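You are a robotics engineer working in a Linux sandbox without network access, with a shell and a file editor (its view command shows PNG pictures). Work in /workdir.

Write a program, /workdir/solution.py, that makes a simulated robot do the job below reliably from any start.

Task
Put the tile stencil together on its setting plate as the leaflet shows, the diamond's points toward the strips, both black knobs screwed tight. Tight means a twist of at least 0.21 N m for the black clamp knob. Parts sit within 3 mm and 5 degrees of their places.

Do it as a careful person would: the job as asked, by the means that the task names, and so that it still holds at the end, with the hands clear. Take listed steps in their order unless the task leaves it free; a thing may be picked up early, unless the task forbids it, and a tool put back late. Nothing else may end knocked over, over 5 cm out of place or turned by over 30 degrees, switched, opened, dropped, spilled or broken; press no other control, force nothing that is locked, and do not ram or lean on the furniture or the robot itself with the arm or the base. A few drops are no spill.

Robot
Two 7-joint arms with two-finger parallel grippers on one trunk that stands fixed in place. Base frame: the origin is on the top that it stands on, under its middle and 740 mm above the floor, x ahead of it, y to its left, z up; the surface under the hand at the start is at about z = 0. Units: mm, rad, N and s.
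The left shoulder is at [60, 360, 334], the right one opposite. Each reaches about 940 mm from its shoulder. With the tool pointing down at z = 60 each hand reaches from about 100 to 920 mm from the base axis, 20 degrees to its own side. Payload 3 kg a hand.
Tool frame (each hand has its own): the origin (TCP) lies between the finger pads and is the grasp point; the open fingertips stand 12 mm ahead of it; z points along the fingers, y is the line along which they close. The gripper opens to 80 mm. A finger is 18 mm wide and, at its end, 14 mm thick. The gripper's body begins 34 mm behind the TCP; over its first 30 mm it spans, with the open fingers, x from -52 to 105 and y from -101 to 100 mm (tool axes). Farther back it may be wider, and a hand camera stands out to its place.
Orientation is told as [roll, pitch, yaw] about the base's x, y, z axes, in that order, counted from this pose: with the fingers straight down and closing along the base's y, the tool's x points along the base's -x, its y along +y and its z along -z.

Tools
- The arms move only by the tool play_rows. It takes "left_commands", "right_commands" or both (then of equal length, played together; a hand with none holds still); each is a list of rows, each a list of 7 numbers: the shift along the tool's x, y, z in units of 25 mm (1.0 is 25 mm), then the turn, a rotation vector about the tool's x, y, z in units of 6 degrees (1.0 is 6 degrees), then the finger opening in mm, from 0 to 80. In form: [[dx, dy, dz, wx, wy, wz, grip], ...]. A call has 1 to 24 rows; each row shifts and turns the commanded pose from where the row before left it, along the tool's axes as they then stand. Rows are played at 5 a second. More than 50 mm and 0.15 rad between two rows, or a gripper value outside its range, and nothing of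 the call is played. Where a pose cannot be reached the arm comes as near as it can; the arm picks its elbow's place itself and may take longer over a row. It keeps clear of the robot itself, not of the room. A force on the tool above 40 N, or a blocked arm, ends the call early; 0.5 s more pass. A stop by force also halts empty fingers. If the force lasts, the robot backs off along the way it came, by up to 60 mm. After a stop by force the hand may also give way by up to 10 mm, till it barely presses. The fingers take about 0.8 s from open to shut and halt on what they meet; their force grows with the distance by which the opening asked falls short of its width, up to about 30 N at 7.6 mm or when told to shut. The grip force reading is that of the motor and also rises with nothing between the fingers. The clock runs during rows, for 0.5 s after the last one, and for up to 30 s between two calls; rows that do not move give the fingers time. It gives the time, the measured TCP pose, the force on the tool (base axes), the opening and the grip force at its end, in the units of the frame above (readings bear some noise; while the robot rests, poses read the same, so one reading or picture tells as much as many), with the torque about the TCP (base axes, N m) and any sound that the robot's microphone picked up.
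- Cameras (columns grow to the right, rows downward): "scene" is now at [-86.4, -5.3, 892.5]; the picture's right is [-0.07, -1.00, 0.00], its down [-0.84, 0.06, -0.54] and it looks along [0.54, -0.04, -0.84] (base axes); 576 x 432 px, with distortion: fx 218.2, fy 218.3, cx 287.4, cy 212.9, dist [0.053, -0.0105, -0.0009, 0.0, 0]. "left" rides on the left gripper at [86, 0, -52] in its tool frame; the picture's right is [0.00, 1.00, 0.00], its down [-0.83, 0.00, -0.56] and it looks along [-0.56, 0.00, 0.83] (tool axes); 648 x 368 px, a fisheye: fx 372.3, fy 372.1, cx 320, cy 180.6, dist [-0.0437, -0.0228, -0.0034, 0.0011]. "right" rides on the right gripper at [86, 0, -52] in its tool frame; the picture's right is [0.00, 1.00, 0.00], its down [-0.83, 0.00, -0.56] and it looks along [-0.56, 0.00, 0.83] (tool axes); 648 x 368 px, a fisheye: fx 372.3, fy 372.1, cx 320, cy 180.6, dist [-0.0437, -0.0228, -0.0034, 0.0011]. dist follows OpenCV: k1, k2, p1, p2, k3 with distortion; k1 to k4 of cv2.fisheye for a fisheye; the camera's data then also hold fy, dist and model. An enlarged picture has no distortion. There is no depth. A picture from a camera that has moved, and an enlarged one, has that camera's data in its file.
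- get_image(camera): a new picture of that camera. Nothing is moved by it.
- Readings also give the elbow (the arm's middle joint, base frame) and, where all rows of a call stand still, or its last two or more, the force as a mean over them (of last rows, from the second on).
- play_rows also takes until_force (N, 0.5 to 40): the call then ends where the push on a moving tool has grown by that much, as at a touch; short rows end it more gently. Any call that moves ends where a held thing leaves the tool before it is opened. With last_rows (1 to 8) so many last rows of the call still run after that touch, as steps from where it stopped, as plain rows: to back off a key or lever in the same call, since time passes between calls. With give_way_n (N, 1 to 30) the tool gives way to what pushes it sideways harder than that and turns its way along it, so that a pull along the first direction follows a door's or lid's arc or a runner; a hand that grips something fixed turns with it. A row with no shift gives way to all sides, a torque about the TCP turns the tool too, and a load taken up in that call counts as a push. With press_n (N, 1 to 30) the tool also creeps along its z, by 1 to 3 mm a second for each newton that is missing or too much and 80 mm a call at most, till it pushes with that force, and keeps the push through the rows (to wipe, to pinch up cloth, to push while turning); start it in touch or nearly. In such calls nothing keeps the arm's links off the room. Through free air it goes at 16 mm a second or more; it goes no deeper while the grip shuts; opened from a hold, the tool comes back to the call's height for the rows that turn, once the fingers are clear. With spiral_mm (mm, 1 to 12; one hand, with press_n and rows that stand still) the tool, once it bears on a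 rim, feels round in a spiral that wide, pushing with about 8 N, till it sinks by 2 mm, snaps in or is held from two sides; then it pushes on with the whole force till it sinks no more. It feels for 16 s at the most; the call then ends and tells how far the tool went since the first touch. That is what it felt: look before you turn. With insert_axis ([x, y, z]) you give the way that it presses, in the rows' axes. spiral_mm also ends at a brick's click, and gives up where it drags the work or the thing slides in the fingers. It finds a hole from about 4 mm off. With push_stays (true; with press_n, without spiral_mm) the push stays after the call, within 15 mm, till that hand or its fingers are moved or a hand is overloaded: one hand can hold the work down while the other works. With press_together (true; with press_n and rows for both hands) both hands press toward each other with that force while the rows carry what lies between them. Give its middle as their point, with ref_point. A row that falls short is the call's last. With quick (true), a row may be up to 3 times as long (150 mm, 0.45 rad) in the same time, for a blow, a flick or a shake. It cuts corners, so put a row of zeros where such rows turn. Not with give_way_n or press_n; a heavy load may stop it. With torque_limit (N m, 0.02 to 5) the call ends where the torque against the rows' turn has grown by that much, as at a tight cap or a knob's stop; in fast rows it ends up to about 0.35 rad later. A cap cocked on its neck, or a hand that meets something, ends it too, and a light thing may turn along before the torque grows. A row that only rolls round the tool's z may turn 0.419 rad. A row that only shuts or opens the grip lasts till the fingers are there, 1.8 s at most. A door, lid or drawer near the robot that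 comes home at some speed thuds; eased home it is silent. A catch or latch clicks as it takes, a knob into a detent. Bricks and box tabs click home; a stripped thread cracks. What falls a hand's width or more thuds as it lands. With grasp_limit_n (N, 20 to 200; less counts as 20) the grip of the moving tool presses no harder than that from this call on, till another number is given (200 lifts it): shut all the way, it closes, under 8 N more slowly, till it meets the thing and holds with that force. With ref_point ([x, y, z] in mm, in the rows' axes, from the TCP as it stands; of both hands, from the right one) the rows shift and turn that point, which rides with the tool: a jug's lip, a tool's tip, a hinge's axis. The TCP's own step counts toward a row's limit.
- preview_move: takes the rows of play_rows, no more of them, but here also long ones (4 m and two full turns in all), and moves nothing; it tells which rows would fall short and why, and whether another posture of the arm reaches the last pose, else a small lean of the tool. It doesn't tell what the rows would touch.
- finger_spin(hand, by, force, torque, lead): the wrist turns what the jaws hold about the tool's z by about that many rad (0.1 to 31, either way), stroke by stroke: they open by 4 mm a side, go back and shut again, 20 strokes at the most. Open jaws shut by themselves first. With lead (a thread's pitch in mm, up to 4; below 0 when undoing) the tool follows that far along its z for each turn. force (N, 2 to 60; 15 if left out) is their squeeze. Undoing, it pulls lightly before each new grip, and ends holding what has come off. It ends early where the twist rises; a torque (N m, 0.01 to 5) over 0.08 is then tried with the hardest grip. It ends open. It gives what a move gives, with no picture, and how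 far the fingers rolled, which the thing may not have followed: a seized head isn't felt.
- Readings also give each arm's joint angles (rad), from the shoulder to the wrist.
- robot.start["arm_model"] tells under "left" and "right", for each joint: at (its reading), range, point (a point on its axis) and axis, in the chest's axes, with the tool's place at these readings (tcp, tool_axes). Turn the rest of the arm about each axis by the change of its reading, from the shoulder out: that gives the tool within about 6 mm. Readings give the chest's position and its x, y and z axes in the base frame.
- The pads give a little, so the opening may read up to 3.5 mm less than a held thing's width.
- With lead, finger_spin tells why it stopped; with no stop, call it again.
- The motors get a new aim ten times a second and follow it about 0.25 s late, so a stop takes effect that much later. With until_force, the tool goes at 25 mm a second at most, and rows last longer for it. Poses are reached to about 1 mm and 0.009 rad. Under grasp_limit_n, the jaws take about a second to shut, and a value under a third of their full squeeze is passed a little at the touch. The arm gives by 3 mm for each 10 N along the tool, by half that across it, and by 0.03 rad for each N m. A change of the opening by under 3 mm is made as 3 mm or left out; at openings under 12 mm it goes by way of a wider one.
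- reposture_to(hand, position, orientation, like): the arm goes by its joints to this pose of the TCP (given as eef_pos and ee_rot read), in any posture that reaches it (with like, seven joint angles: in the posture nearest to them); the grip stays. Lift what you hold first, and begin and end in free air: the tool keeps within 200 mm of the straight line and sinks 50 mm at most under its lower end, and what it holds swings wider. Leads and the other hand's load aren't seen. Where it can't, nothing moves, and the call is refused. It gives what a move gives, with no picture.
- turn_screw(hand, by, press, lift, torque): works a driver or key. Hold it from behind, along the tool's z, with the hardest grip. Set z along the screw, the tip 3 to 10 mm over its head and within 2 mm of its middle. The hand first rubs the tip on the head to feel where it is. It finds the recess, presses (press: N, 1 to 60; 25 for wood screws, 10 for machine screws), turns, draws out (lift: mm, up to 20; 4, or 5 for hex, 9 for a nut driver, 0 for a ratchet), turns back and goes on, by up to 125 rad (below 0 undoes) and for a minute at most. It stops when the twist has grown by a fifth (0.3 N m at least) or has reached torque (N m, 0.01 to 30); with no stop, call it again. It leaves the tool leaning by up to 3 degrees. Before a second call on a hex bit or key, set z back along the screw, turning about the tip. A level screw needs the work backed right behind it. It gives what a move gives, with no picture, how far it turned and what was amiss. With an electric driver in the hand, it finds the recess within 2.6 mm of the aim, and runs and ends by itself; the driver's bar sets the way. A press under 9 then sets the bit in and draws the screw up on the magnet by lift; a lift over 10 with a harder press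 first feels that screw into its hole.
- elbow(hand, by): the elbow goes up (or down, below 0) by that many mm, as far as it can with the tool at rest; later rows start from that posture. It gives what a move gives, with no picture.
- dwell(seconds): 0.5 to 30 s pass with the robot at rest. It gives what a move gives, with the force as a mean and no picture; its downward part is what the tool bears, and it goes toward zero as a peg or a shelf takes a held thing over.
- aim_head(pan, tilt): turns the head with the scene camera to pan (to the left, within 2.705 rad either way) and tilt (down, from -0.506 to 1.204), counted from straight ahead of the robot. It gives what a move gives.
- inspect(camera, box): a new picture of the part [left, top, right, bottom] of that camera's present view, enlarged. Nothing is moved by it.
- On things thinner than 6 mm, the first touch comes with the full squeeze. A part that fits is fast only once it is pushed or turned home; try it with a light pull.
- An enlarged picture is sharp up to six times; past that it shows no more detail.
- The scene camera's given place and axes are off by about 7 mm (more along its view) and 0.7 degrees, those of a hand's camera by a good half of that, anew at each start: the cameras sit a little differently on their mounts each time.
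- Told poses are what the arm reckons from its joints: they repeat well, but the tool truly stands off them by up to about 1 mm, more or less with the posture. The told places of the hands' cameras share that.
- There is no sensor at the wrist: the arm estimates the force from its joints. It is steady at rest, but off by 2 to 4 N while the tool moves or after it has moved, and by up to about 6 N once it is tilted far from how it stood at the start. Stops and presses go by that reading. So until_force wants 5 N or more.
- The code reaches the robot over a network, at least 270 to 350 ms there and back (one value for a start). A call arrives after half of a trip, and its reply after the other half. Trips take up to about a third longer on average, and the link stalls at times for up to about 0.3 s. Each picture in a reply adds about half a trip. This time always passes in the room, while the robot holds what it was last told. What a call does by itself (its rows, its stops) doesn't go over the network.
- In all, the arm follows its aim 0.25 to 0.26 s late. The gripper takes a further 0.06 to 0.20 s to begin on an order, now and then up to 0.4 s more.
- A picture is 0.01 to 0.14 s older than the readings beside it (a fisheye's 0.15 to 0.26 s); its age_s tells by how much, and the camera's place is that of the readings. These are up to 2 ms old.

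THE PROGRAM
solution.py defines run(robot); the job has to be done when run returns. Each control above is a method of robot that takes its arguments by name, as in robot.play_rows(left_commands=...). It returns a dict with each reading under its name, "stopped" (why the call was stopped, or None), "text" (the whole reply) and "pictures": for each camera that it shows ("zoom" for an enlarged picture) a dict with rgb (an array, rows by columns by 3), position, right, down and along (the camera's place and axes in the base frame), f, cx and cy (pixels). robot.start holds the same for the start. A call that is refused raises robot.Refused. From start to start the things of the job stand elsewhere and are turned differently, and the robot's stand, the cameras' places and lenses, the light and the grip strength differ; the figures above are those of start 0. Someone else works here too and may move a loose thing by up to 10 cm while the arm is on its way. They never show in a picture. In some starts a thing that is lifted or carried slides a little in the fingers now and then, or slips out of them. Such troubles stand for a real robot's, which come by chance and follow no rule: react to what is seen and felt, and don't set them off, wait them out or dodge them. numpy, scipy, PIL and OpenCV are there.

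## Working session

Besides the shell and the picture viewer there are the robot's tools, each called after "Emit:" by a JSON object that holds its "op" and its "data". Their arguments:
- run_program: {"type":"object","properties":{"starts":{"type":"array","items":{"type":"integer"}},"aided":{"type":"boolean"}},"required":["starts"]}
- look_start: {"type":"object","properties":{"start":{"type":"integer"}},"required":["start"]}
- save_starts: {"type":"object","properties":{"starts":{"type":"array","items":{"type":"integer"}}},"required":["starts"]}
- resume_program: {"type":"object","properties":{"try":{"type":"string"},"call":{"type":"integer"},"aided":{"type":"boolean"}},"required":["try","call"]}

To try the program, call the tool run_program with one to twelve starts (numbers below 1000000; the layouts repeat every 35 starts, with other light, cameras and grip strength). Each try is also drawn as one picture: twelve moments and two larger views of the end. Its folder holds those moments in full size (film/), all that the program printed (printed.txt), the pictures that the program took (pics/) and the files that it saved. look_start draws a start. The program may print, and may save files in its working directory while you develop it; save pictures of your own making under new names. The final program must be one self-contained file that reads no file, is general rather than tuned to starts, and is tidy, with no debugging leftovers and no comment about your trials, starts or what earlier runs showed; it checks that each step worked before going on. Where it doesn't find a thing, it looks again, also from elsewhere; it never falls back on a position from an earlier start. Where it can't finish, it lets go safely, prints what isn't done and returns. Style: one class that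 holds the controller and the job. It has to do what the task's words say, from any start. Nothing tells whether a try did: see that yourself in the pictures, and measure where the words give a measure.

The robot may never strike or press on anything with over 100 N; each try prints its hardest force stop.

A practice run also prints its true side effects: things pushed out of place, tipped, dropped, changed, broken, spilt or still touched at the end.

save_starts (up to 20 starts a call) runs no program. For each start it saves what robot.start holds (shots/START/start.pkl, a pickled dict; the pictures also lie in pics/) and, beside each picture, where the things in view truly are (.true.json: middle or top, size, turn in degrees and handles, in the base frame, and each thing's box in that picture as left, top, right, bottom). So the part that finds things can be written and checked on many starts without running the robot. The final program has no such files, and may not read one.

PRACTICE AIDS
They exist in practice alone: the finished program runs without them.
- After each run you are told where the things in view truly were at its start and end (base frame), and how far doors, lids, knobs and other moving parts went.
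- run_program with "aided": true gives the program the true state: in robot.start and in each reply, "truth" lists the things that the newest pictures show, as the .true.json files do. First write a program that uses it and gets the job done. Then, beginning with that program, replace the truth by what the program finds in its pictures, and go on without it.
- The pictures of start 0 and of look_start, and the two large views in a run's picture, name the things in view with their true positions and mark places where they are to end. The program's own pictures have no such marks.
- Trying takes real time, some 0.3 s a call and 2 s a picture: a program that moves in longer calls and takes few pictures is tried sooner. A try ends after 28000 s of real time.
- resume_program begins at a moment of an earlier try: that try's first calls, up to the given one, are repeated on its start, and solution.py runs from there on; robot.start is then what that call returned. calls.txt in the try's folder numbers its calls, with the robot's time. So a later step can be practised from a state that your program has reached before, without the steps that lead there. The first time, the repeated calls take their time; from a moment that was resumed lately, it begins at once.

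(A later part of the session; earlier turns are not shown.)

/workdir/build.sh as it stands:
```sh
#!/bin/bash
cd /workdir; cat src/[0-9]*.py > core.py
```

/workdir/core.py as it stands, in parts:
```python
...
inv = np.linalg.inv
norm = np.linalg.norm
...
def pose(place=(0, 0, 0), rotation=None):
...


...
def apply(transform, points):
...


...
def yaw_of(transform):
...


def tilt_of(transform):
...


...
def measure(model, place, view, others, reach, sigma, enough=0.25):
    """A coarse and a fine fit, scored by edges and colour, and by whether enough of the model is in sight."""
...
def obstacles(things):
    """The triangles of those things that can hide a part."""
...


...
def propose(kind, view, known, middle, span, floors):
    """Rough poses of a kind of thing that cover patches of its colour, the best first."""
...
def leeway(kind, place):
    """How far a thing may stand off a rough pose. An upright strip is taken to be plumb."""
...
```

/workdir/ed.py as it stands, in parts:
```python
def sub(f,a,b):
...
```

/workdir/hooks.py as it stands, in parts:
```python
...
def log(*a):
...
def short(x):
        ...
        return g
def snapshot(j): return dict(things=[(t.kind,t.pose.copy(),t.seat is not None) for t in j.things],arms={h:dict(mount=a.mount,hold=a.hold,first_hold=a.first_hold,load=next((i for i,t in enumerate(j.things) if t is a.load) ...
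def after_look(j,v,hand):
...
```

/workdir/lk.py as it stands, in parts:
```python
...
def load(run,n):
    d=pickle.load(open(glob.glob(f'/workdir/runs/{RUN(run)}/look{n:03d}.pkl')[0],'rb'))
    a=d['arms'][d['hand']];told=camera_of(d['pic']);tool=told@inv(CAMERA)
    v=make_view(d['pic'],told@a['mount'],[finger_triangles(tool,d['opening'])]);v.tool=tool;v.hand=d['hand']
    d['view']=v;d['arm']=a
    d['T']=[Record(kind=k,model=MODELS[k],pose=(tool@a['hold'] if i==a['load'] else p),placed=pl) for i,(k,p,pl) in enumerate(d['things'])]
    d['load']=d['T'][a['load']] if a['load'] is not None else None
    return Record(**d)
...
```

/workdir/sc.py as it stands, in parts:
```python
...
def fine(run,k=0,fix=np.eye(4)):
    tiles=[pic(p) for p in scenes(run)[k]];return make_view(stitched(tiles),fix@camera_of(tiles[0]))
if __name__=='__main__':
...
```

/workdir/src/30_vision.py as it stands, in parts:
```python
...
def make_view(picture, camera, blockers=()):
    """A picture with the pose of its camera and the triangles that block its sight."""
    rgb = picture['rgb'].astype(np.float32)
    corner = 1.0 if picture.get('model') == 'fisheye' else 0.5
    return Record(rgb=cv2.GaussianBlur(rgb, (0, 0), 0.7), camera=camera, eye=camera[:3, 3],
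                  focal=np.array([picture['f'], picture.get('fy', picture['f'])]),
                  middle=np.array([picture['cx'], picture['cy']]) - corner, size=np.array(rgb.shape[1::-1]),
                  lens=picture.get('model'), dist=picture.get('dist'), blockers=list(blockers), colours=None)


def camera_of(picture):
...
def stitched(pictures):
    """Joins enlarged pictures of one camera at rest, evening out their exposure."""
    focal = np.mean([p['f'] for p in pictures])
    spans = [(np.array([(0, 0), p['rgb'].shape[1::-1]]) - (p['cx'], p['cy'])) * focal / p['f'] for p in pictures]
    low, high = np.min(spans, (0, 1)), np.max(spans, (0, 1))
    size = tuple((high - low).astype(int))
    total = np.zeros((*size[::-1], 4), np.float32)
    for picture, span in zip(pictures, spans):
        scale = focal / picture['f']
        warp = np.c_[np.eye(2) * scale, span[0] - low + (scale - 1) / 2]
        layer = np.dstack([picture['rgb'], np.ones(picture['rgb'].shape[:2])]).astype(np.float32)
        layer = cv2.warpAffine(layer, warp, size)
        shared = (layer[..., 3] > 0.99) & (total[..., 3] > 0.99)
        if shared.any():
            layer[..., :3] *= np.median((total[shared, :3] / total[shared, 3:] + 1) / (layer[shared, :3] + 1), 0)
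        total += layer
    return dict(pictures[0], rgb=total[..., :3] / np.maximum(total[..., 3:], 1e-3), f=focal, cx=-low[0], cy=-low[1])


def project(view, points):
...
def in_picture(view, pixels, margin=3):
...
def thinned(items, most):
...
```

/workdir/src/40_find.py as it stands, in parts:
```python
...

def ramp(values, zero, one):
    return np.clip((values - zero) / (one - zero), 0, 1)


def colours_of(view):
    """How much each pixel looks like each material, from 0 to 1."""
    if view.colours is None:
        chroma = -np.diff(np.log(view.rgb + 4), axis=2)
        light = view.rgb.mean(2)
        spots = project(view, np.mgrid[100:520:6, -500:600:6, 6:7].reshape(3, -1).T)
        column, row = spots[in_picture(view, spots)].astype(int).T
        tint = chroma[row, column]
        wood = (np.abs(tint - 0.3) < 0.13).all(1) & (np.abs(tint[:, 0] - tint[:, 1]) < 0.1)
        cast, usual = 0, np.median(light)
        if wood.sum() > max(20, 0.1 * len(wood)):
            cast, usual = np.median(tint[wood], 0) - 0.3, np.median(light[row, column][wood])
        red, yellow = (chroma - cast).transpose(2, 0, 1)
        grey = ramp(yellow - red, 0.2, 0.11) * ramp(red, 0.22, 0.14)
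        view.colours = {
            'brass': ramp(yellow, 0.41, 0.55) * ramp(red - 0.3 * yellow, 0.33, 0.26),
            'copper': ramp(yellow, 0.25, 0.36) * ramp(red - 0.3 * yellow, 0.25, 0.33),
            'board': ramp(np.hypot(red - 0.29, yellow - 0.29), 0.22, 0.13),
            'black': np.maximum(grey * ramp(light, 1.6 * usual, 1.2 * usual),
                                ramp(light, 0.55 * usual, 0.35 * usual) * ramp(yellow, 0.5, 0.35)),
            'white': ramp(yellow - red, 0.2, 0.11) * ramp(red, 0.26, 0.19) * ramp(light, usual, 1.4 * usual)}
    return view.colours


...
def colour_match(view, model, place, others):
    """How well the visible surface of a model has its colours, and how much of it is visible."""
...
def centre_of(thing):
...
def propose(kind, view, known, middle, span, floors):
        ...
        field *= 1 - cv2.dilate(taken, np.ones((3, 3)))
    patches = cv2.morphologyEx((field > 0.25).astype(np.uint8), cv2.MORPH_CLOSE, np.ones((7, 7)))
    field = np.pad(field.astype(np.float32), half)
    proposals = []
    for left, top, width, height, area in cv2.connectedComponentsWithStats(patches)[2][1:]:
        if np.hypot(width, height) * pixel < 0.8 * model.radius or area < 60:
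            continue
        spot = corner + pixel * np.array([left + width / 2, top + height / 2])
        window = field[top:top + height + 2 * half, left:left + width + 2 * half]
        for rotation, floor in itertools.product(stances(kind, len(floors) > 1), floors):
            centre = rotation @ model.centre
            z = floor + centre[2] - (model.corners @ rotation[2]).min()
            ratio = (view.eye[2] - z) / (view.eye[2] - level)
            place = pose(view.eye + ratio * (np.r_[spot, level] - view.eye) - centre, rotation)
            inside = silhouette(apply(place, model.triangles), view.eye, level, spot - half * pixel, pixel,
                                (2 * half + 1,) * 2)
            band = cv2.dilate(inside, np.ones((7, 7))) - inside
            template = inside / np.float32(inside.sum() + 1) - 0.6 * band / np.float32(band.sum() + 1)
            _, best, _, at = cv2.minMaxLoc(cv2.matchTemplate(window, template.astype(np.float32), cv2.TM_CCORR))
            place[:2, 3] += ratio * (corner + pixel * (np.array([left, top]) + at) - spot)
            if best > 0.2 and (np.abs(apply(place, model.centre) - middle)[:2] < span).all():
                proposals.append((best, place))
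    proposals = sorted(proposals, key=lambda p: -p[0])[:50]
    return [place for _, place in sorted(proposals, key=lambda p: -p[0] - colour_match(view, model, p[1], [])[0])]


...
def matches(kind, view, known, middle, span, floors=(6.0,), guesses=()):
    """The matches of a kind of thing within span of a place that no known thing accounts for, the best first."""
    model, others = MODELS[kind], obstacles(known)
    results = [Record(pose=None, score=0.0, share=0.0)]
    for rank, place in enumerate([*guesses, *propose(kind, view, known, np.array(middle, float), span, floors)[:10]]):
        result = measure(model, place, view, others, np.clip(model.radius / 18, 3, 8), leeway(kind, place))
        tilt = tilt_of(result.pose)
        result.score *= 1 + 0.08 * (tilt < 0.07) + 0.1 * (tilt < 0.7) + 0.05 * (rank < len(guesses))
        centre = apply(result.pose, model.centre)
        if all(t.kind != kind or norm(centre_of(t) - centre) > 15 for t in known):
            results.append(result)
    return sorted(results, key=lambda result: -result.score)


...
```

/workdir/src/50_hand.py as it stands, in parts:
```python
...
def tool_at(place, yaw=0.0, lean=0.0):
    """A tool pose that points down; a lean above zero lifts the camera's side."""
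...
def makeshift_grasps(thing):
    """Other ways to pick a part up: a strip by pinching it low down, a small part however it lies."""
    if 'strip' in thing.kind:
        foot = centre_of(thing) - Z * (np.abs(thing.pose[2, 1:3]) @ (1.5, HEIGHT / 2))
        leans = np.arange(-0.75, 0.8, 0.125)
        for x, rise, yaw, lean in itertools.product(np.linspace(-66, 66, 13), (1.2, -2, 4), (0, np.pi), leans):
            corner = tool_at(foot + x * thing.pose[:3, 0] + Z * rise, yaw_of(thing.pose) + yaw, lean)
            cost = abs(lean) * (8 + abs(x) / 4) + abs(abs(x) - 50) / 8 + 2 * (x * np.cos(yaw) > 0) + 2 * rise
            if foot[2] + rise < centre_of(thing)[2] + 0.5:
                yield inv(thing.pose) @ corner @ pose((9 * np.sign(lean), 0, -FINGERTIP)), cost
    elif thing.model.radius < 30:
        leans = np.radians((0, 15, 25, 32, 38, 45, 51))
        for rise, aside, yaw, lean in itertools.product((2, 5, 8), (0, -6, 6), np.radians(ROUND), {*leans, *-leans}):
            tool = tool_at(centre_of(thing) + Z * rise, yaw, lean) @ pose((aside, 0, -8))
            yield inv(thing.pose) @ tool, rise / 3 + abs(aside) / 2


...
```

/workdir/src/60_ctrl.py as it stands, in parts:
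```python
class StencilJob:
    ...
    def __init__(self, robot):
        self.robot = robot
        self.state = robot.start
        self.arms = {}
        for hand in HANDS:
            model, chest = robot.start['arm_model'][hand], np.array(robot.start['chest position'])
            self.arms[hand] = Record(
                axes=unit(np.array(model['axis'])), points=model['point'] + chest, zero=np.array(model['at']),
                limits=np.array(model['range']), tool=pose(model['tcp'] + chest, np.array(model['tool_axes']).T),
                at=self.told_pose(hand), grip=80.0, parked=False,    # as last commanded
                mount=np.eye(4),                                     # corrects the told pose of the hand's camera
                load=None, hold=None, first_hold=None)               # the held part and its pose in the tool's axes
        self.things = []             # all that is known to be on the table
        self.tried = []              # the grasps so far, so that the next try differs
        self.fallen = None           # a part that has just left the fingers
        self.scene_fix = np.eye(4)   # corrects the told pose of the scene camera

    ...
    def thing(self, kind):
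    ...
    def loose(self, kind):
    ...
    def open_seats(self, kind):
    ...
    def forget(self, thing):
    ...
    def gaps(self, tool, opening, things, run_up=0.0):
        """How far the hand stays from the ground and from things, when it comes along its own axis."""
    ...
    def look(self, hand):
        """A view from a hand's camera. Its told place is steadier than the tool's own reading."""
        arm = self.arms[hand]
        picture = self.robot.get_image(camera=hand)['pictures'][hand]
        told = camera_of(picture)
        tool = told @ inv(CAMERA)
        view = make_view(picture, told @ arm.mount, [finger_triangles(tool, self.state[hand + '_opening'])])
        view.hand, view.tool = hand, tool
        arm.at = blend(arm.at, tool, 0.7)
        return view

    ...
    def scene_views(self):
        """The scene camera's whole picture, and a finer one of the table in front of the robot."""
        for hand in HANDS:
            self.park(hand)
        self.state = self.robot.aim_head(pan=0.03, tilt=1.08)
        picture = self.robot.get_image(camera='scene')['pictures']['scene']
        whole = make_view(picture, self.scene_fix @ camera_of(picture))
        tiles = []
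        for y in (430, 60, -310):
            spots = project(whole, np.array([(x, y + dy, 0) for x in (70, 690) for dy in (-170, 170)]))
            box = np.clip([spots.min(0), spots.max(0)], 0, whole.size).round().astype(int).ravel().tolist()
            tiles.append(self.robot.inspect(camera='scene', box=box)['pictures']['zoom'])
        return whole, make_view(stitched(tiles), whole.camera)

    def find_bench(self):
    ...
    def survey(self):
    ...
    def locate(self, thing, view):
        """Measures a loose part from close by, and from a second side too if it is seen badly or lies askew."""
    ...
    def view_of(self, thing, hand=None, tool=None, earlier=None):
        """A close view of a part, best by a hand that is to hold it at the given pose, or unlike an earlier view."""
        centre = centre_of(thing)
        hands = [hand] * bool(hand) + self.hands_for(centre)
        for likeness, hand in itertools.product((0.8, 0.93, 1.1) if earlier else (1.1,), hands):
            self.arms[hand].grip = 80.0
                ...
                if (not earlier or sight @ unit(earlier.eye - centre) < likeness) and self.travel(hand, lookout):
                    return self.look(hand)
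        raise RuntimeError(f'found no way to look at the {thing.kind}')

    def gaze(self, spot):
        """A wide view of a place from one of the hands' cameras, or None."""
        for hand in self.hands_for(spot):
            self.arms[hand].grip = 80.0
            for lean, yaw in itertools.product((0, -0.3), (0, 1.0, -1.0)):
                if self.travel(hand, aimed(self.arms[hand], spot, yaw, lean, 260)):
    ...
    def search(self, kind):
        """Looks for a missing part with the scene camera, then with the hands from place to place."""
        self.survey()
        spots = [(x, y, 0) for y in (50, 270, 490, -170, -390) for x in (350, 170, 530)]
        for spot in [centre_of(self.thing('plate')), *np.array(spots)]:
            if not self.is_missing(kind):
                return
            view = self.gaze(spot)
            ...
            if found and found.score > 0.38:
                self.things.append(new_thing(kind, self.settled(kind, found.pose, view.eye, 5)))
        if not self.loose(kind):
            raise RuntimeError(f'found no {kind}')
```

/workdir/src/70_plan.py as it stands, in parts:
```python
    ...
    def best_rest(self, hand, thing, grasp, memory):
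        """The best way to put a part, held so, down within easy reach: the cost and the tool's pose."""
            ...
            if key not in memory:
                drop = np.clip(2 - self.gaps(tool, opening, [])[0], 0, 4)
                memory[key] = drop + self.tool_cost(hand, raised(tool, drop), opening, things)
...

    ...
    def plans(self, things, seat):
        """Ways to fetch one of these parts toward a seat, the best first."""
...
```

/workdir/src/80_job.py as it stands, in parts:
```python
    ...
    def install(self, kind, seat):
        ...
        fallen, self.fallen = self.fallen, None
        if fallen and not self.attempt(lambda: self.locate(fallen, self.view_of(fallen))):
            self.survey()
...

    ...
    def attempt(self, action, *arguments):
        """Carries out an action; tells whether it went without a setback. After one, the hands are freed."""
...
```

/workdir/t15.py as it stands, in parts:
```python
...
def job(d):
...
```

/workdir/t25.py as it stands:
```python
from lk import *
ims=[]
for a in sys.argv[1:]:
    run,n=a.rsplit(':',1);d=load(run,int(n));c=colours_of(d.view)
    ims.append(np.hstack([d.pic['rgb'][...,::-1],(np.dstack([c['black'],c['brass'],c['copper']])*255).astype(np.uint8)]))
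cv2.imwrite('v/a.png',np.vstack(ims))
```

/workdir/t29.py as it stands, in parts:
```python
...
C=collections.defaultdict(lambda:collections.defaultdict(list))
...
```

View /workdir/v/a.png

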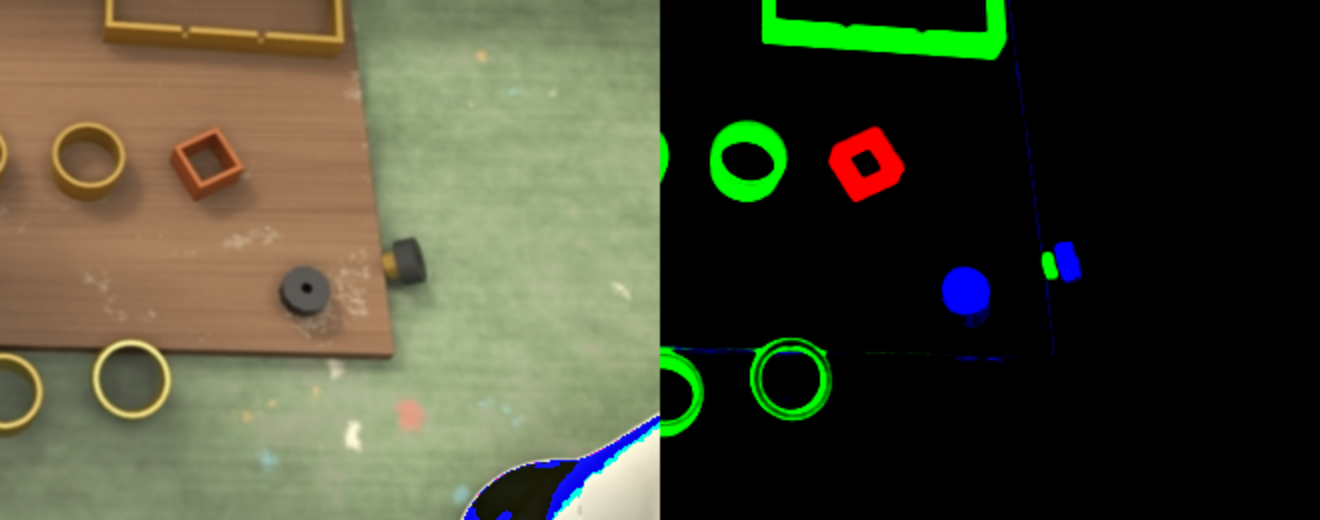

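```bash
cd /workdir; cat > e1.py <<'E'
from ed import sub
sub('30_vision.py',"blockers=list(blockers), colours=None)","blockers=list(blockers),\n                  wood=None, colours=None)")
sub('40_find.py','''def colours_of(view):
    """How much each pixel looks like each material, from 0 to 1."""
    if view.colours is None:
        chroma = -np.diff(np.log(view.rgb + 4), axis=2)
        light = view.rgb.mean(2)
        spots = project(view, np.mgrid[100:520:6, -500:600:6, 6:7].reshape(3, -1).T)
        column, row = spots[in_picture(view, spots)].astype(int).T
        tint = chroma[row, column]
        wood = (np.abs(tint - 0.3) < 0.13).all(1) & (np.abs(tint[:, 0] - tint[:, 1]) < 0.1)
        cast, usual = 0, np.median(light)
        if wood.sum() > max(20, 0.1 * len(wood)):
            cast, usual = np.median(tint[wood], 0) - 0.3, np.median(light[row, column][wood])
        red, yellow = (chroma - cast).transpose(2, 0, 1)
''','''def tint_of(rgb):
    """How much more red than green, and green than blue, there is in colours."""
    return -np.diff(np.log(rgb + 4), axis=-1)


def rgb_at(view, points):
    pixels = project(view, points)
    column, row = pixels[in_picture(view, pixels)].astype(int).T
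    return view.rgb[row, column]


def wood_tint(view, spots):
    """The commonest tint, other than green, at spots on the table: the board's wood as this camera shows it."""
    tints = tint_of(rgb_at(view, spots))
    tints = thinned(np.r_[[WOOD], tints[tints[:, 0] > 0]], 400)
    near = norm(tints[:, None] - tints, axis=2) < 0.08
    return np.median(tints[near[near.sum(1).argmax()]], 0)


def colours_of(view):
    """How much each pixel looks like each material, from 0 to 1, judged against the board's wood."""
    if view.colours is None:
        light, ground = view.rgb.mean(2), rgb_at(view, GROUND)
        wood = ground[norm(tint_of(ground) - view.wood, axis=1) < 0.1]
        usual = np.median(wood.mean(1) if len(wood) > max(20, 0.1 * len(ground)) else light)
        red, yellow = (tint_of(view.rgb) - view.wood + WOOD).transpose(2, 0, 1)
''')
sub('40_find.py','''def ramp(values, zero, one):''','''GROUND = np.mgrid[100:520:6, -500:600:6, 6:7].reshape(3, -1).T   # spots on the table in front of the robot
WOOD = (0.3, 0.3)                                                # the board's tint without a colour cast


def ramp(values, zero, one):''')
sub('40_find.py','''        window = field[top:top + height + 2 * half, left:left + width + 2 * half]
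''','''        window, local = field[top:top + height + 2 * half, left:left + width + 2 * half], []
''')
sub('40_find.py','''                proposals.append((best, place))
    proposals = sorted(proposals, key=lambda p: -p[0])[:50]
    return [place for _, place in sorted(proposals, key=lambda p: -p[0] - colour_match(view, model, p[1], [])[0])]
''','''                local.append((best, place))
        local.sort(key=lambda p: -p[0])
        proposals += [(best - 0.03 * rank, place) for rank, (best, place) in enumerate(local)]   # no patch takes all
    proposals = sorted(proposals, key=lambda p: -p[0])[:50]
    return [place for _, place in sorted(proposals, key=lambda p: -p[0] - colour_match(view, model, p[1], [])[0])]
''')
sub('60_ctrl.py','''                mount=np.eye(4),                                     # corrects the told pose of the hand's camera
''','''                mount=np.eye(4),                                     # corrects the told pose of the hand's camera
                tints=[],                                            # of the board, in that camera's pictures
''')
sub('60_ctrl.py','''        view.hand, view.tool = hand, tool
''','''        arm.tints.append(wood_tint(view, GROUND[norm(GROUND - centre_of(self.thing('plate')), axis=1) > 150]))
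        view.hand, view.tool, view.wood = hand, tool, np.median(arm.tints, 0)
''')
sub('60_ctrl.py','''        return whole, make_view(stitched(tiles), whole.camera)
''','''        views = whole, make_view(stitched(tiles), whole.camera)
        for view in views:
            view.wood = wood_tint(view, GROUND)
        return views
''')
E
python3 e1.py; ./build.sh; python3 - <<'E'
import re
s=open('lk.py').read()
s=s.replace("    d['view']=v;","    v.wood=np.median(a['tints'],0) if a.get('tints') else wood_tint(v,GROUND[norm(GROUND-[p for k,p,_ in d['things'] if k=='plate'][0][:3,3],axis=1)>150])\n    d['view']=v;")
open('lk.py','w').write(s)
s=open('hooks.py').read()
s=s.replace("dict(mount=a.mount,","dict(tints=list(a.tints),mount=a.mount,")
open('hooks.py','w').write(s)
s=open('sc.py').read()
s=s.replace("return make_view(stitched(tiles),fix@camera_of(tiles[0]))","v=make_view(stitched(tiles),fix@camera_of(tiles[0]));v.wood=wood_tint(v,GROUND);return v")
open('sc.py','w').write(s)
E
cat > t30.py <<'E'
# per-view wood tint against the geometric one
from sc import *
from t29 import C
bad=0;tot=0
for path in sorted(glob.glob('runs/01[579]*')+glob.glob('runs/02[03]*')+glob.glob('runs/03*')):
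    run=path.split('/')[1].lstrip('0').replace('_start',':');W={'left':[],'right':[]}
    for n in range(1,15):
        if not glob.glob(f'{path}/look{n:03d}.pkl'): continue
        d=load(run,n);W[d.hand].append(d.view.wood)
    out=[]
    for h,w in W.items():
        b=C[run.split(':')[1],h]['board']
        if w and len(b)>1: out+=[np.abs(np.array(w)-np.median(b,0)[:2]).max(),np.abs(np.median(w,0)-np.median(b,0)[:2]).max()]
    try: s=fine(run).wood
    except Exception: s=None
    print(run,np.round(out,2),s,end=' | ')
E
export OMP_NUM_THREADS=1 OPENBLAS_NUM_THREADS=1; timeout 500 python3 t30.py; python3 sc.py | tail -5;  python3 t25.py 31:84:42 31:84:43 31:84:108
```

```text
15:35 [0.02 0.01 0.01 0.  ] [0.22 0.19] | 15:38 [0.02 0.01 0.65 0.01] [0.35 0.35] | 15:40 [0.03 0.   0.66 0.  ] [0.31 0.3 ] | 15:44 [0.02 0.   0.01 0.  ] [0.24 0.2 ] | 15:48 [0.02 0.   0.01 0.01] [0.28 0.23] | 15:52 [0.03 0.02 0.59 0.01] [0.32 0.27] | 15:58 [0.04 0.  ] [0.23 0.26] | 15:59 [0.02 0.01 0.02 0.01] [0.33 0.31] | 17:41 [0.01 0.01 0.07 0.06] [0.23 0.22] | 17:42 [0.02 0.01 0.02 0.01] [0.3  0.23] | 17:43 [0.02 0.   0.04 0.02] [0.36 0.3 ] | 17:45 [0.02 0.   0.06 0.05] [0.32 0.31] | 17:46 [0.03 0.02 0.04 0.03] [0.23 0.29] | 17:47 [0.03 0.02 0.03 0.01] [0.36 0.34] | 17:49 [0.02 0.   0.02 0.01] [0.31 0.3 ] | 17:50 [0.05 0.01 0.01 0.  ] [0.34 0.36] | 19:51 [0.03 0.02 0.02 0.  ] [0.3  0.26] | 19:53 [] None | 19:54 [0.03 0.01 0.03 0.02] [0.31 0.27] | 19:55 [0.03 0.02 0.03 0.01] [0.32 0.28] | 19:56 [] None | 19:57 [0.03 0.01 0.01 0.  ] [0.31 0.33] | 19:70 [0.02 0.01 0.03 0.  ] [0.21 0.23] | 19:71 [0.04 0.02 0.02 0.  ] [0.28 0.27] | 20:53 [0.04 0.01 0.03 0.01] [0.32 0.3 ] | 20:54 [0.03 0.01 0.04 0.01] [0.31 0.27] | 20:56 [0.01 0.   0.02 0.01] [0.26 0.23] | 20:70 [0.02 0.01 0.03 0.  ] [0.21 0.24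] | 20:72 [0.02 0.   0.02 0.01] [0.33 0.35] | 20:73 [0.03 0.   0.01 0.  ] [0.31 0.29] | 23:74 [0.02 0.01 0.06 0.04] [0.29 0.33] | 23:75 [0.05 0.01 0.01 0.01] [0.28 0.29] | 23:76 [0.04 0.   0.02 0.01] [0.24 0.21] | 23:77 [0.04 0.01 0.04 0.02] [0.26 0.2 ] | 30:76 [0.23 0.   0.02 0.01] [0.24 0.21] | 30:78 [0.02 0.   0.02 0.01] [0.32 0.29] | 30:79 [0.04 0.01 0.03 0.  ] [0.29 0.32] | 30:80 [0.03 0.01 0.05 0.03] [0.22 0.2 ] | 30:81 [0.03 0.   0.01 0.  ] [0.27 0.26] | 30:82 [0.05 0.02 0.03 0.  ] [0.32 0.34] | 31:83 [0.03 0.01 0.02 0.01] [0.29 0.24] | 31:84 [0.02 0.01 0.01 0.  ] [0.24 0.29] | 31:85 [0.05 0.   0.05 0.03] [0.36 0.36] | 31:86 [0.02 0.   0.01 0.01] [0.25 0.24] | 31:87 [0.04 0.01 0.03 0.01] [0.27 0.27] | 31:88 [0.05 0.01 0.01 0.01] [0.36 0.31] | 31:89 [0.04 0.03 0.02 0.01] [0.32 0.25] | 31:90 [0.02 0.   0.02 0.01] [0.24 0.21] | 31:91 [0.03 0.   0.02 0.01] [0.18 0.2 ] | 31:92 [0.04 0.01 0.01 0.  ] [0.25 0.25] | 31:93 [0.03 0.01 0.01 0.  ] [0.27 0.29] | 31:94 [0.03 0.01 0.03 0.  ] [0.22 0.25] | 0.42428139830829986 ('[183.28 419.62  20.64] yaw -117.23 tilt 92.37', np.float64(0.49349522384587674), np.float64(0.6877981837421908))
0.3535169342693428 ('[ 81.06 -19.97   8.7 ] yaw -168.39 tilt 21.37', np.float64(0.32137903115394795), np.float64(0.9305121251613547))
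0.326365178166155 ('[166.81 411.91  14.78] yaw 87.17 tilt 63.59', np.float64(0.3451342346307209), np.float64(0.7564944776118243))
0.28920690008796596 ('[ 81.26 -10.88   9.34] yaw -41.88 tilt 23.02', np.float64(0.2629153637163327), np.float64(0.9283421330018753))
0.2881364504204442 ('[ 72.61 -16.63   9.52] yaw 77.98 tilt 22.45', np.float64(0.2619422276549493), np.float64(0.9513500006397059))
```

View /workdir/v/a.png

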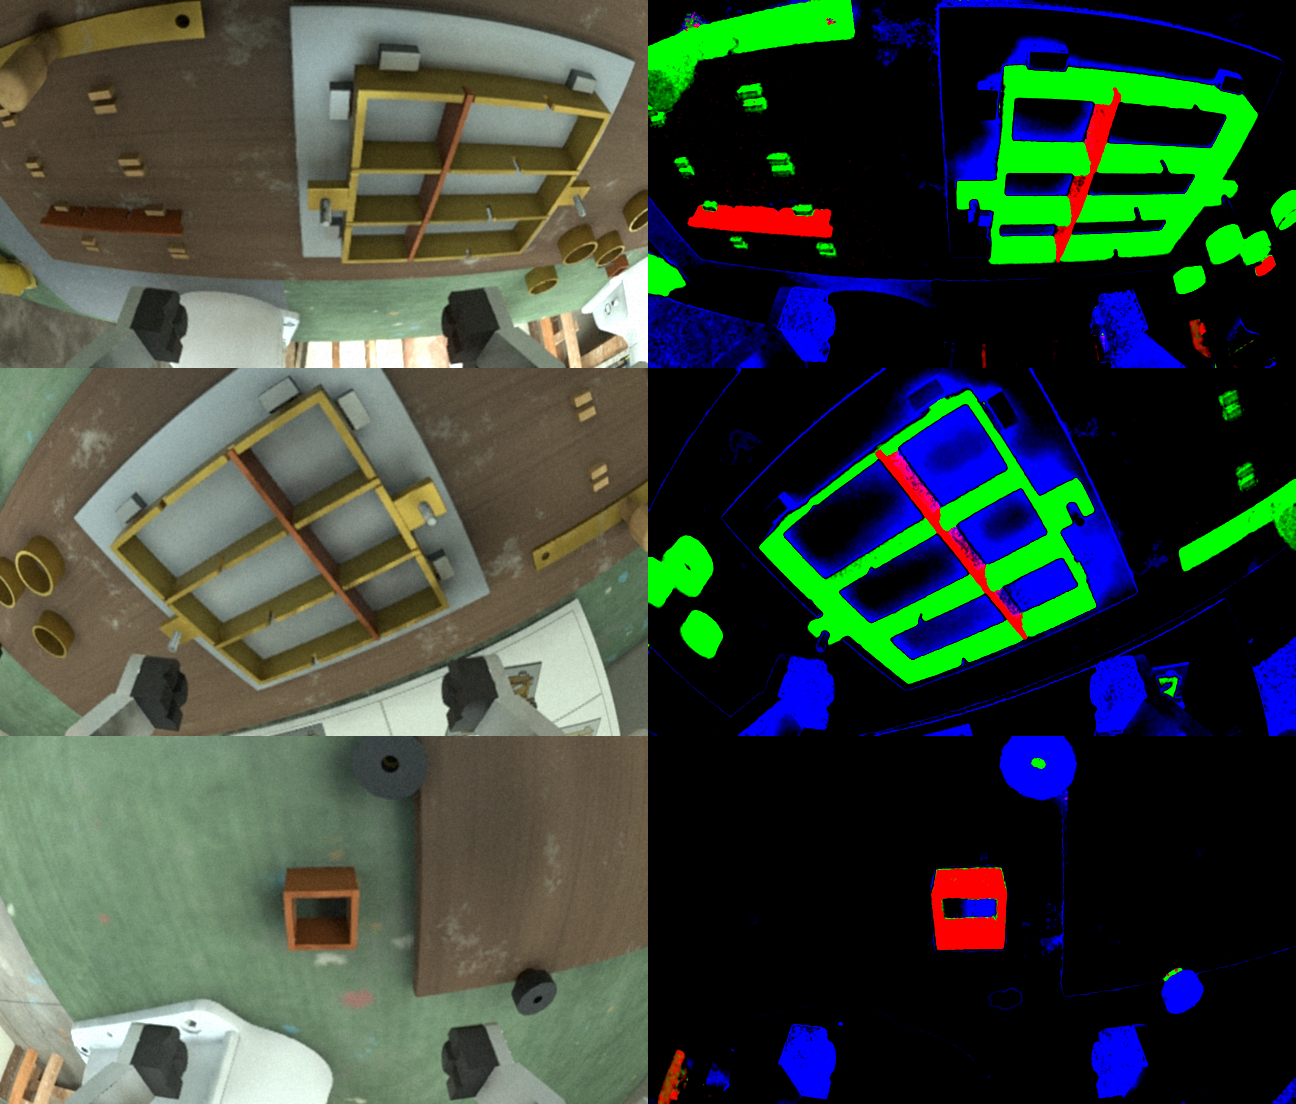

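```bash
cd /workdir; cat > t31.py <<'E'
from sc import *
d=load('31:93',20);v=fine('31:93',0,d.scene_fix);c=colours_of(v);model=MODELS['knob']
t=time.time();P=propose('knob',v,d.T,np.array(TABLE[0],float),TABLE[1],(6.,));print(time.time()-t,len(P))
for i,p in enumerate(P[:32]):
    r=measure(model,p,v,obstacles(d.T),3,leeway('knob',p));print(i,apply(p,model.centre).round(),round(np.degrees(tilt_of(p))),round(colour_match(v,model,p,[])[0],2),round(r.score,2),end=' | ')
cv2.imwrite('v/a.png',cv2.resize(np.vstack([v.rgb[...,::-1],(np.dstack([c['black'],c['brass'],c['copper']])*255)]).clip(0,255).astype(np.uint8),None,fx=.8,fy=.8,interpolation=cv2.INTER_AREA))
E
python3 t31.py
```

```text
1.5175774097442627 50
0 [ 78. -16.  18.] 25 0.98 0.32 | 1 [ 76. -15.  18.] 25 0.98 0.26 | 2 [175. 413.  19.] 58 0.89 0.23 | 3 [340. 581.  18.] 25 0.96 0.15 | 4 [ 79. -13.  18.] 25 0.96 0.26 | 5 [340. 582.  18.] 25 0.94 0.14 | 6 [103. 289.  20.] 90 0.82 0.13 | 7 [174. 419.  19.] 58 0.79 0.33 | 8 [ 76. -16.  18.] 25 0.99 0.25 | 9 [177. 426.  20.] 90 0.7 0.42 | 10 [ 242. -277.   19.] 58 0.66 0.54 | 11 [172. 415.  20.] 90 0.85 0.21 | 12 [175. 413.  19.] 58 0.94 0.2 | 13 [344. 588.  19.] 58 0.78 0.13 | 14 [175. 415.  20.] 90 0.87 0.27 | 15 [78. 15. 19.] 58 0.88 0.24 | 16 [344. 592.  19.] 58 0.69 0.21 | 17 [100. 284.  20.] 90 0.69 0.17 | 18 [ 78. -17.  21.] 150 0.63 0.16 | 19 [78. 18. 21.] 150 0.64 0.16 | 20 [ 676. -325.   21.] 150 0.79 0.68 | 21 [344. 590.  20.] 90 0.59 0.15 | 22 [ 81. -15.  21.] 150 0.65 0.15 | 23 [ 242. -277.   19.] 58 0.62 0.54 | 24 [173. 423.  20.] 90 0.64 0.15 | 25 [ 667. -324.   19.] 58 0.67 0.43 | 26 [ 76. -16.  21.] 150 0.67 0.14 | 27 [ 240. -277.   20.] 90 0.6 0.4 | 28 [175. 415.  21.] 150 0.64 0.19 | 29 [342. 591.  21.] 150 0.6 0.1 | 30 [ 80. -14.  21.] 150 0.64 0.17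 | 31 [342. 591.  21.] 150 0.6 0.11 | 
```

View /workdir/v/a.png

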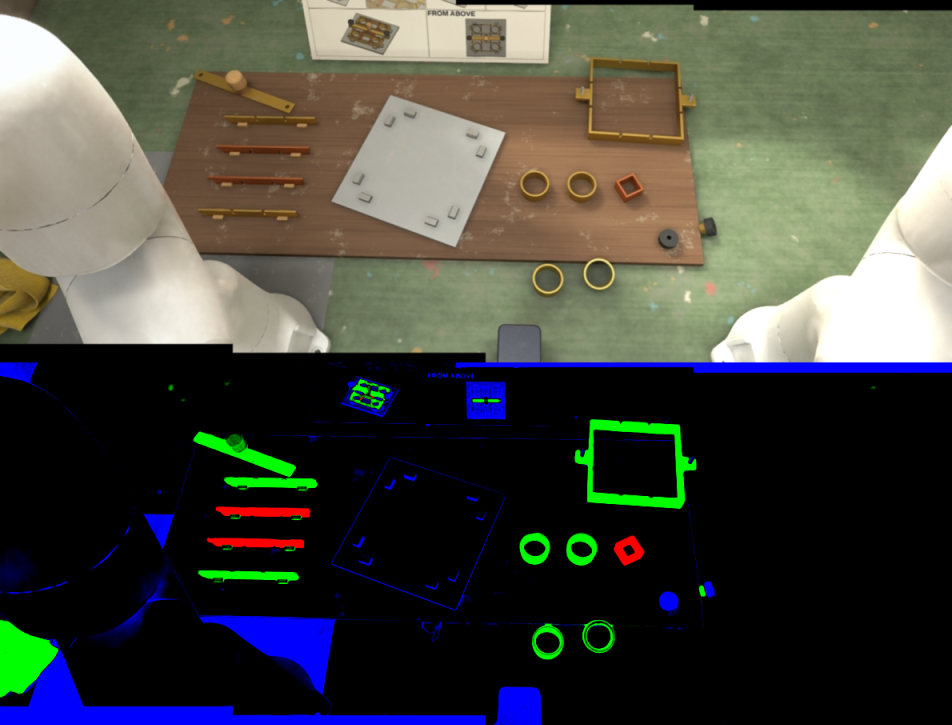

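```bash
cd /workdir; cat > e1.py <<'E'
from ed import sub
sub('30_vision.py','''    return dict(pictures[0], rgb=total[..., :3] / np.maximum(total[..., 3:], 1e-3), f=focal, cx=-low[0], cy=-low[1])
''','''    total[total[..., 3] < 0.01] = 70, 130, 70, 1   # the gaps get a colour that no part has
    return dict(pictures[0], rgb=total[..., :3] / total[..., 3:], f=focal, cx=-low[0], cy=-low[1])
''')
sub('40_find.py','''floors)[:10]]):
        result = measure''','''floors)[:30]]):
        if rank >= len(guesses) + 10 and max(result.score for result in results) > 0.55:
            break
        result = measure''')
sub('60_ctrl.py','''                    return self.look(hand)
        raise RuntimeError(f'found no way to look at the {thing.kind}')
''','''                    return self.look(hand)
        self.forget(thing)
        raise RuntimeError(f'found no way to look at the {thing.kind}')

    def check_on(self, thing):
        """Tells whether a close look finds a part. If not, it is forgotten."""
        return self.attempt(lambda: self.locate(thing, self.view_of(thing)))
''')
sub('60_ctrl.py','''        self.survey()
        spots = ''','''        self.survey()
        for thing in self.loose(kind):
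            self.check_on(thing)
        spots = ''')
sub('60_ctrl.py','''view.eye, 5)))
''','''view.eye, 5)))
                self.check_on(self.things[-1])
''')
sub('80_job.py','''not self.attempt(lambda: self.locate(fallen, self.view_of(fallen))):''','''not self.check_on(fallen):''')
sub('50_hand.py','''        leans = np.arange(-0.75, 0.8, 0.125)
        for x, rise, yaw, lean in itertools.product(np.linspace(-66, 66, 13), (1.2, -2, 4), (0, np.pi), leans):
            corner = tool_at(foot + x * thing.pose[:3, 0] + Z * rise, yaw_of(thing.pose) + yaw, lean)
            cost = abs(lean) * (8 + abs(x) / 4) + abs(abs(x) - 50) / 8 + 2 * (x * np.cos(yaw) > 0) + 2 * rise
''','''        leans, rises = np.arange(-0.75, 0.8, 0.125), (9, 4, 1.2) if abs(thing.pose[2, 2]) > 0.88 else (-2, 1.2, 4)
        for x, rise, yaw, lean in itertools.product(np.linspace(-66, 66, 13), rises, (0, np.pi), leans):
            corner = tool_at(foot + x * thing.pose[:3, 0] + Z * rise, yaw_of(thing.pose) + yaw, lean)
            cost = abs(lean) * (8 + abs(x) / 4) + abs(abs(x) - 50) / 8 + 2 * (x * np.cos(yaw) > 0)
            cost += 2 * abs(rise - rises[0])
''')
sub('50_hand.py','a strip by pinching it low down, a small','a strip by pinching it anywhere, a small')
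sub('70_plan.py','drop = np.clip(2 - self.gaps(tool, opening, [])[0], 0, 4)','drop = np.clip(2 - self.gaps(tool, opening, [])[0], 0, 10 if stance[2, 2] < -0.5 else 4)')
E
python3 e1.py; ./build.sh; python3 sc.py | tail -5; cat > t32.py <<'E'
from t15 import *
for n in (35,37,39):
    d=load('31:91',n);j=job(d);th=max(j.loose('brass strip'),key=lambda t:tilt_of(t.pose));t=time.time()
    for p in itertools.islice(j.plans([th],j.open_seats('brass strip')[0]),2):
        c,tool=j.best_rest(p.hand,th,p.grasp,{});print(short(p),round(c,1),short(tool),short(tool@inv(p.grasp)),round(time.time()-t,1))
    g=pose((0,0,-7.8))@p.grasp;c,tool=j.best_rest(p.hand,th,pose((0,0,7.8))@p.grasp,{});print('low',c,short(tool))
E
python3 t32.py
```

```text
0.541403065560072 ('[ 242.73 -272.36   11.33] yaw 3.86 tilt 58.71', np.float64(0.6019098669011425), np.float64(0.7195802499100642))
0.5385681859182323 ('[ 242.23 -272.14   12.2 ] yaw 5.28 tilt 58.21', np.float64(0.6034657695725293), np.float64(0.7139668403060968))
0.42428139830829986 ('[183.28 419.62  20.64] yaw -117.23 tilt 92.37', np.float64(0.49349522384587674), np.float64(0.6877981837421908))
0.39689287890726727 ('[ 240.52 -268.07   16.46] yaw 5.84 tilt 69.38', np.float64(0.4034011850013385), np.float64(0.7870931344060388))
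0.3535169342693428 ('[ 81.06 -19.97   8.7 ] yaw -168.39 tilt 21.37', np.float64(0.32137903115394795), np.float64(0.9305121251613547))
plan[right brass strip(262.5,356.3,34.3 y89.9 t178.2) tool(262.7,301.3,33.0 y-90.1 t180.0) grasp(-55.0,0.3,1.0 y180.0 t1.8)] 2.9 (412.9,-193.9,32.2 y90.0 t161.1) (413.7,-248.8,33.1 y-89.9 t159.3) 0.5
plan[right brass strip(262.5,356.3,34.3 y89.9 t178.2) tool(262.8,312.3,33.1 y-90.1 t180.0) grasp(-44.0,0.3,1.0 y180.0 t1.8)] 2.8 (413.0,-204.9,32.2 y90.0 t161.1) (413.7,-248.8,33.1 y-89.9 t159.3) 0.6
low 10.105714485363974 (410.2,-204.9,24.9 y90.0 t161.1)
plan[left brass strip(413.1,-158.7,34.5 y89.7 t178.4) tool(413.6,-103.6,33.8 y89.7 t180.0) grasp(55.1,0.3,1.0 y-0.0 t1.6)] 4.0 (452.9,-180.3,32.3 y45.0 t161.1) (413.6,-218.8,33.1 y45.1 t159.5) 0.3
plan[right brass strip(413.1,-158.7,34.5 y89.7 t178.4) tool(413.1,-213.6,33.1 y-90.3 t180.0) grasp(-54.9,0.3,1.0 y180.0 t1.6)] 2.8 (413.0,-193.9,32.3 y90.0 t161.1) (413.7,-248.8,33.1 y-89.9 t159.5) 0.5
low 10.151269150909307 (410.2,-193.9,24.9 y90.0 t161.1)
plan[right brass strip(413.5,-158.2,33.5 y90.2 t178.7) tool(414.0,-213.2,32.5 y-89.8 t180.0) grasp(-55.0,0.2,1.0 y-180.0 t1.2)] 2.8 (413.0,-193.8,32.3 y90.1 t161.1) (413.7,-248.8,33.2 y-89.9 t159.8) 0.4
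plan[left brass strip(413.5,-158.2,33.5 y90.2 t178.7) tool(413.6,-103.2,32.4 y90.2 t180.0) grasp(55.0,0.2,1.0 y0.0 t1.2)] 3.9 (452.9,-180.3,32.3 y45.1 t161.1) (413.6,-218.8,33.2 y45.1 t159.8) 0.5
low 11.21146878269846 (454.8,-182.2,25.0 y45.1 t161.1)
```

```bash
cd /workdir; ./build.sh; cat solution.py; cat prov.json; wc -l core.py; awk 'length>120' core.py | wc -l; cp core.py old/core_032.py
```

```text
import sys
sys.path.insert(0,'/workdir')
from hooks import run
{}
1867 core.py
0
```

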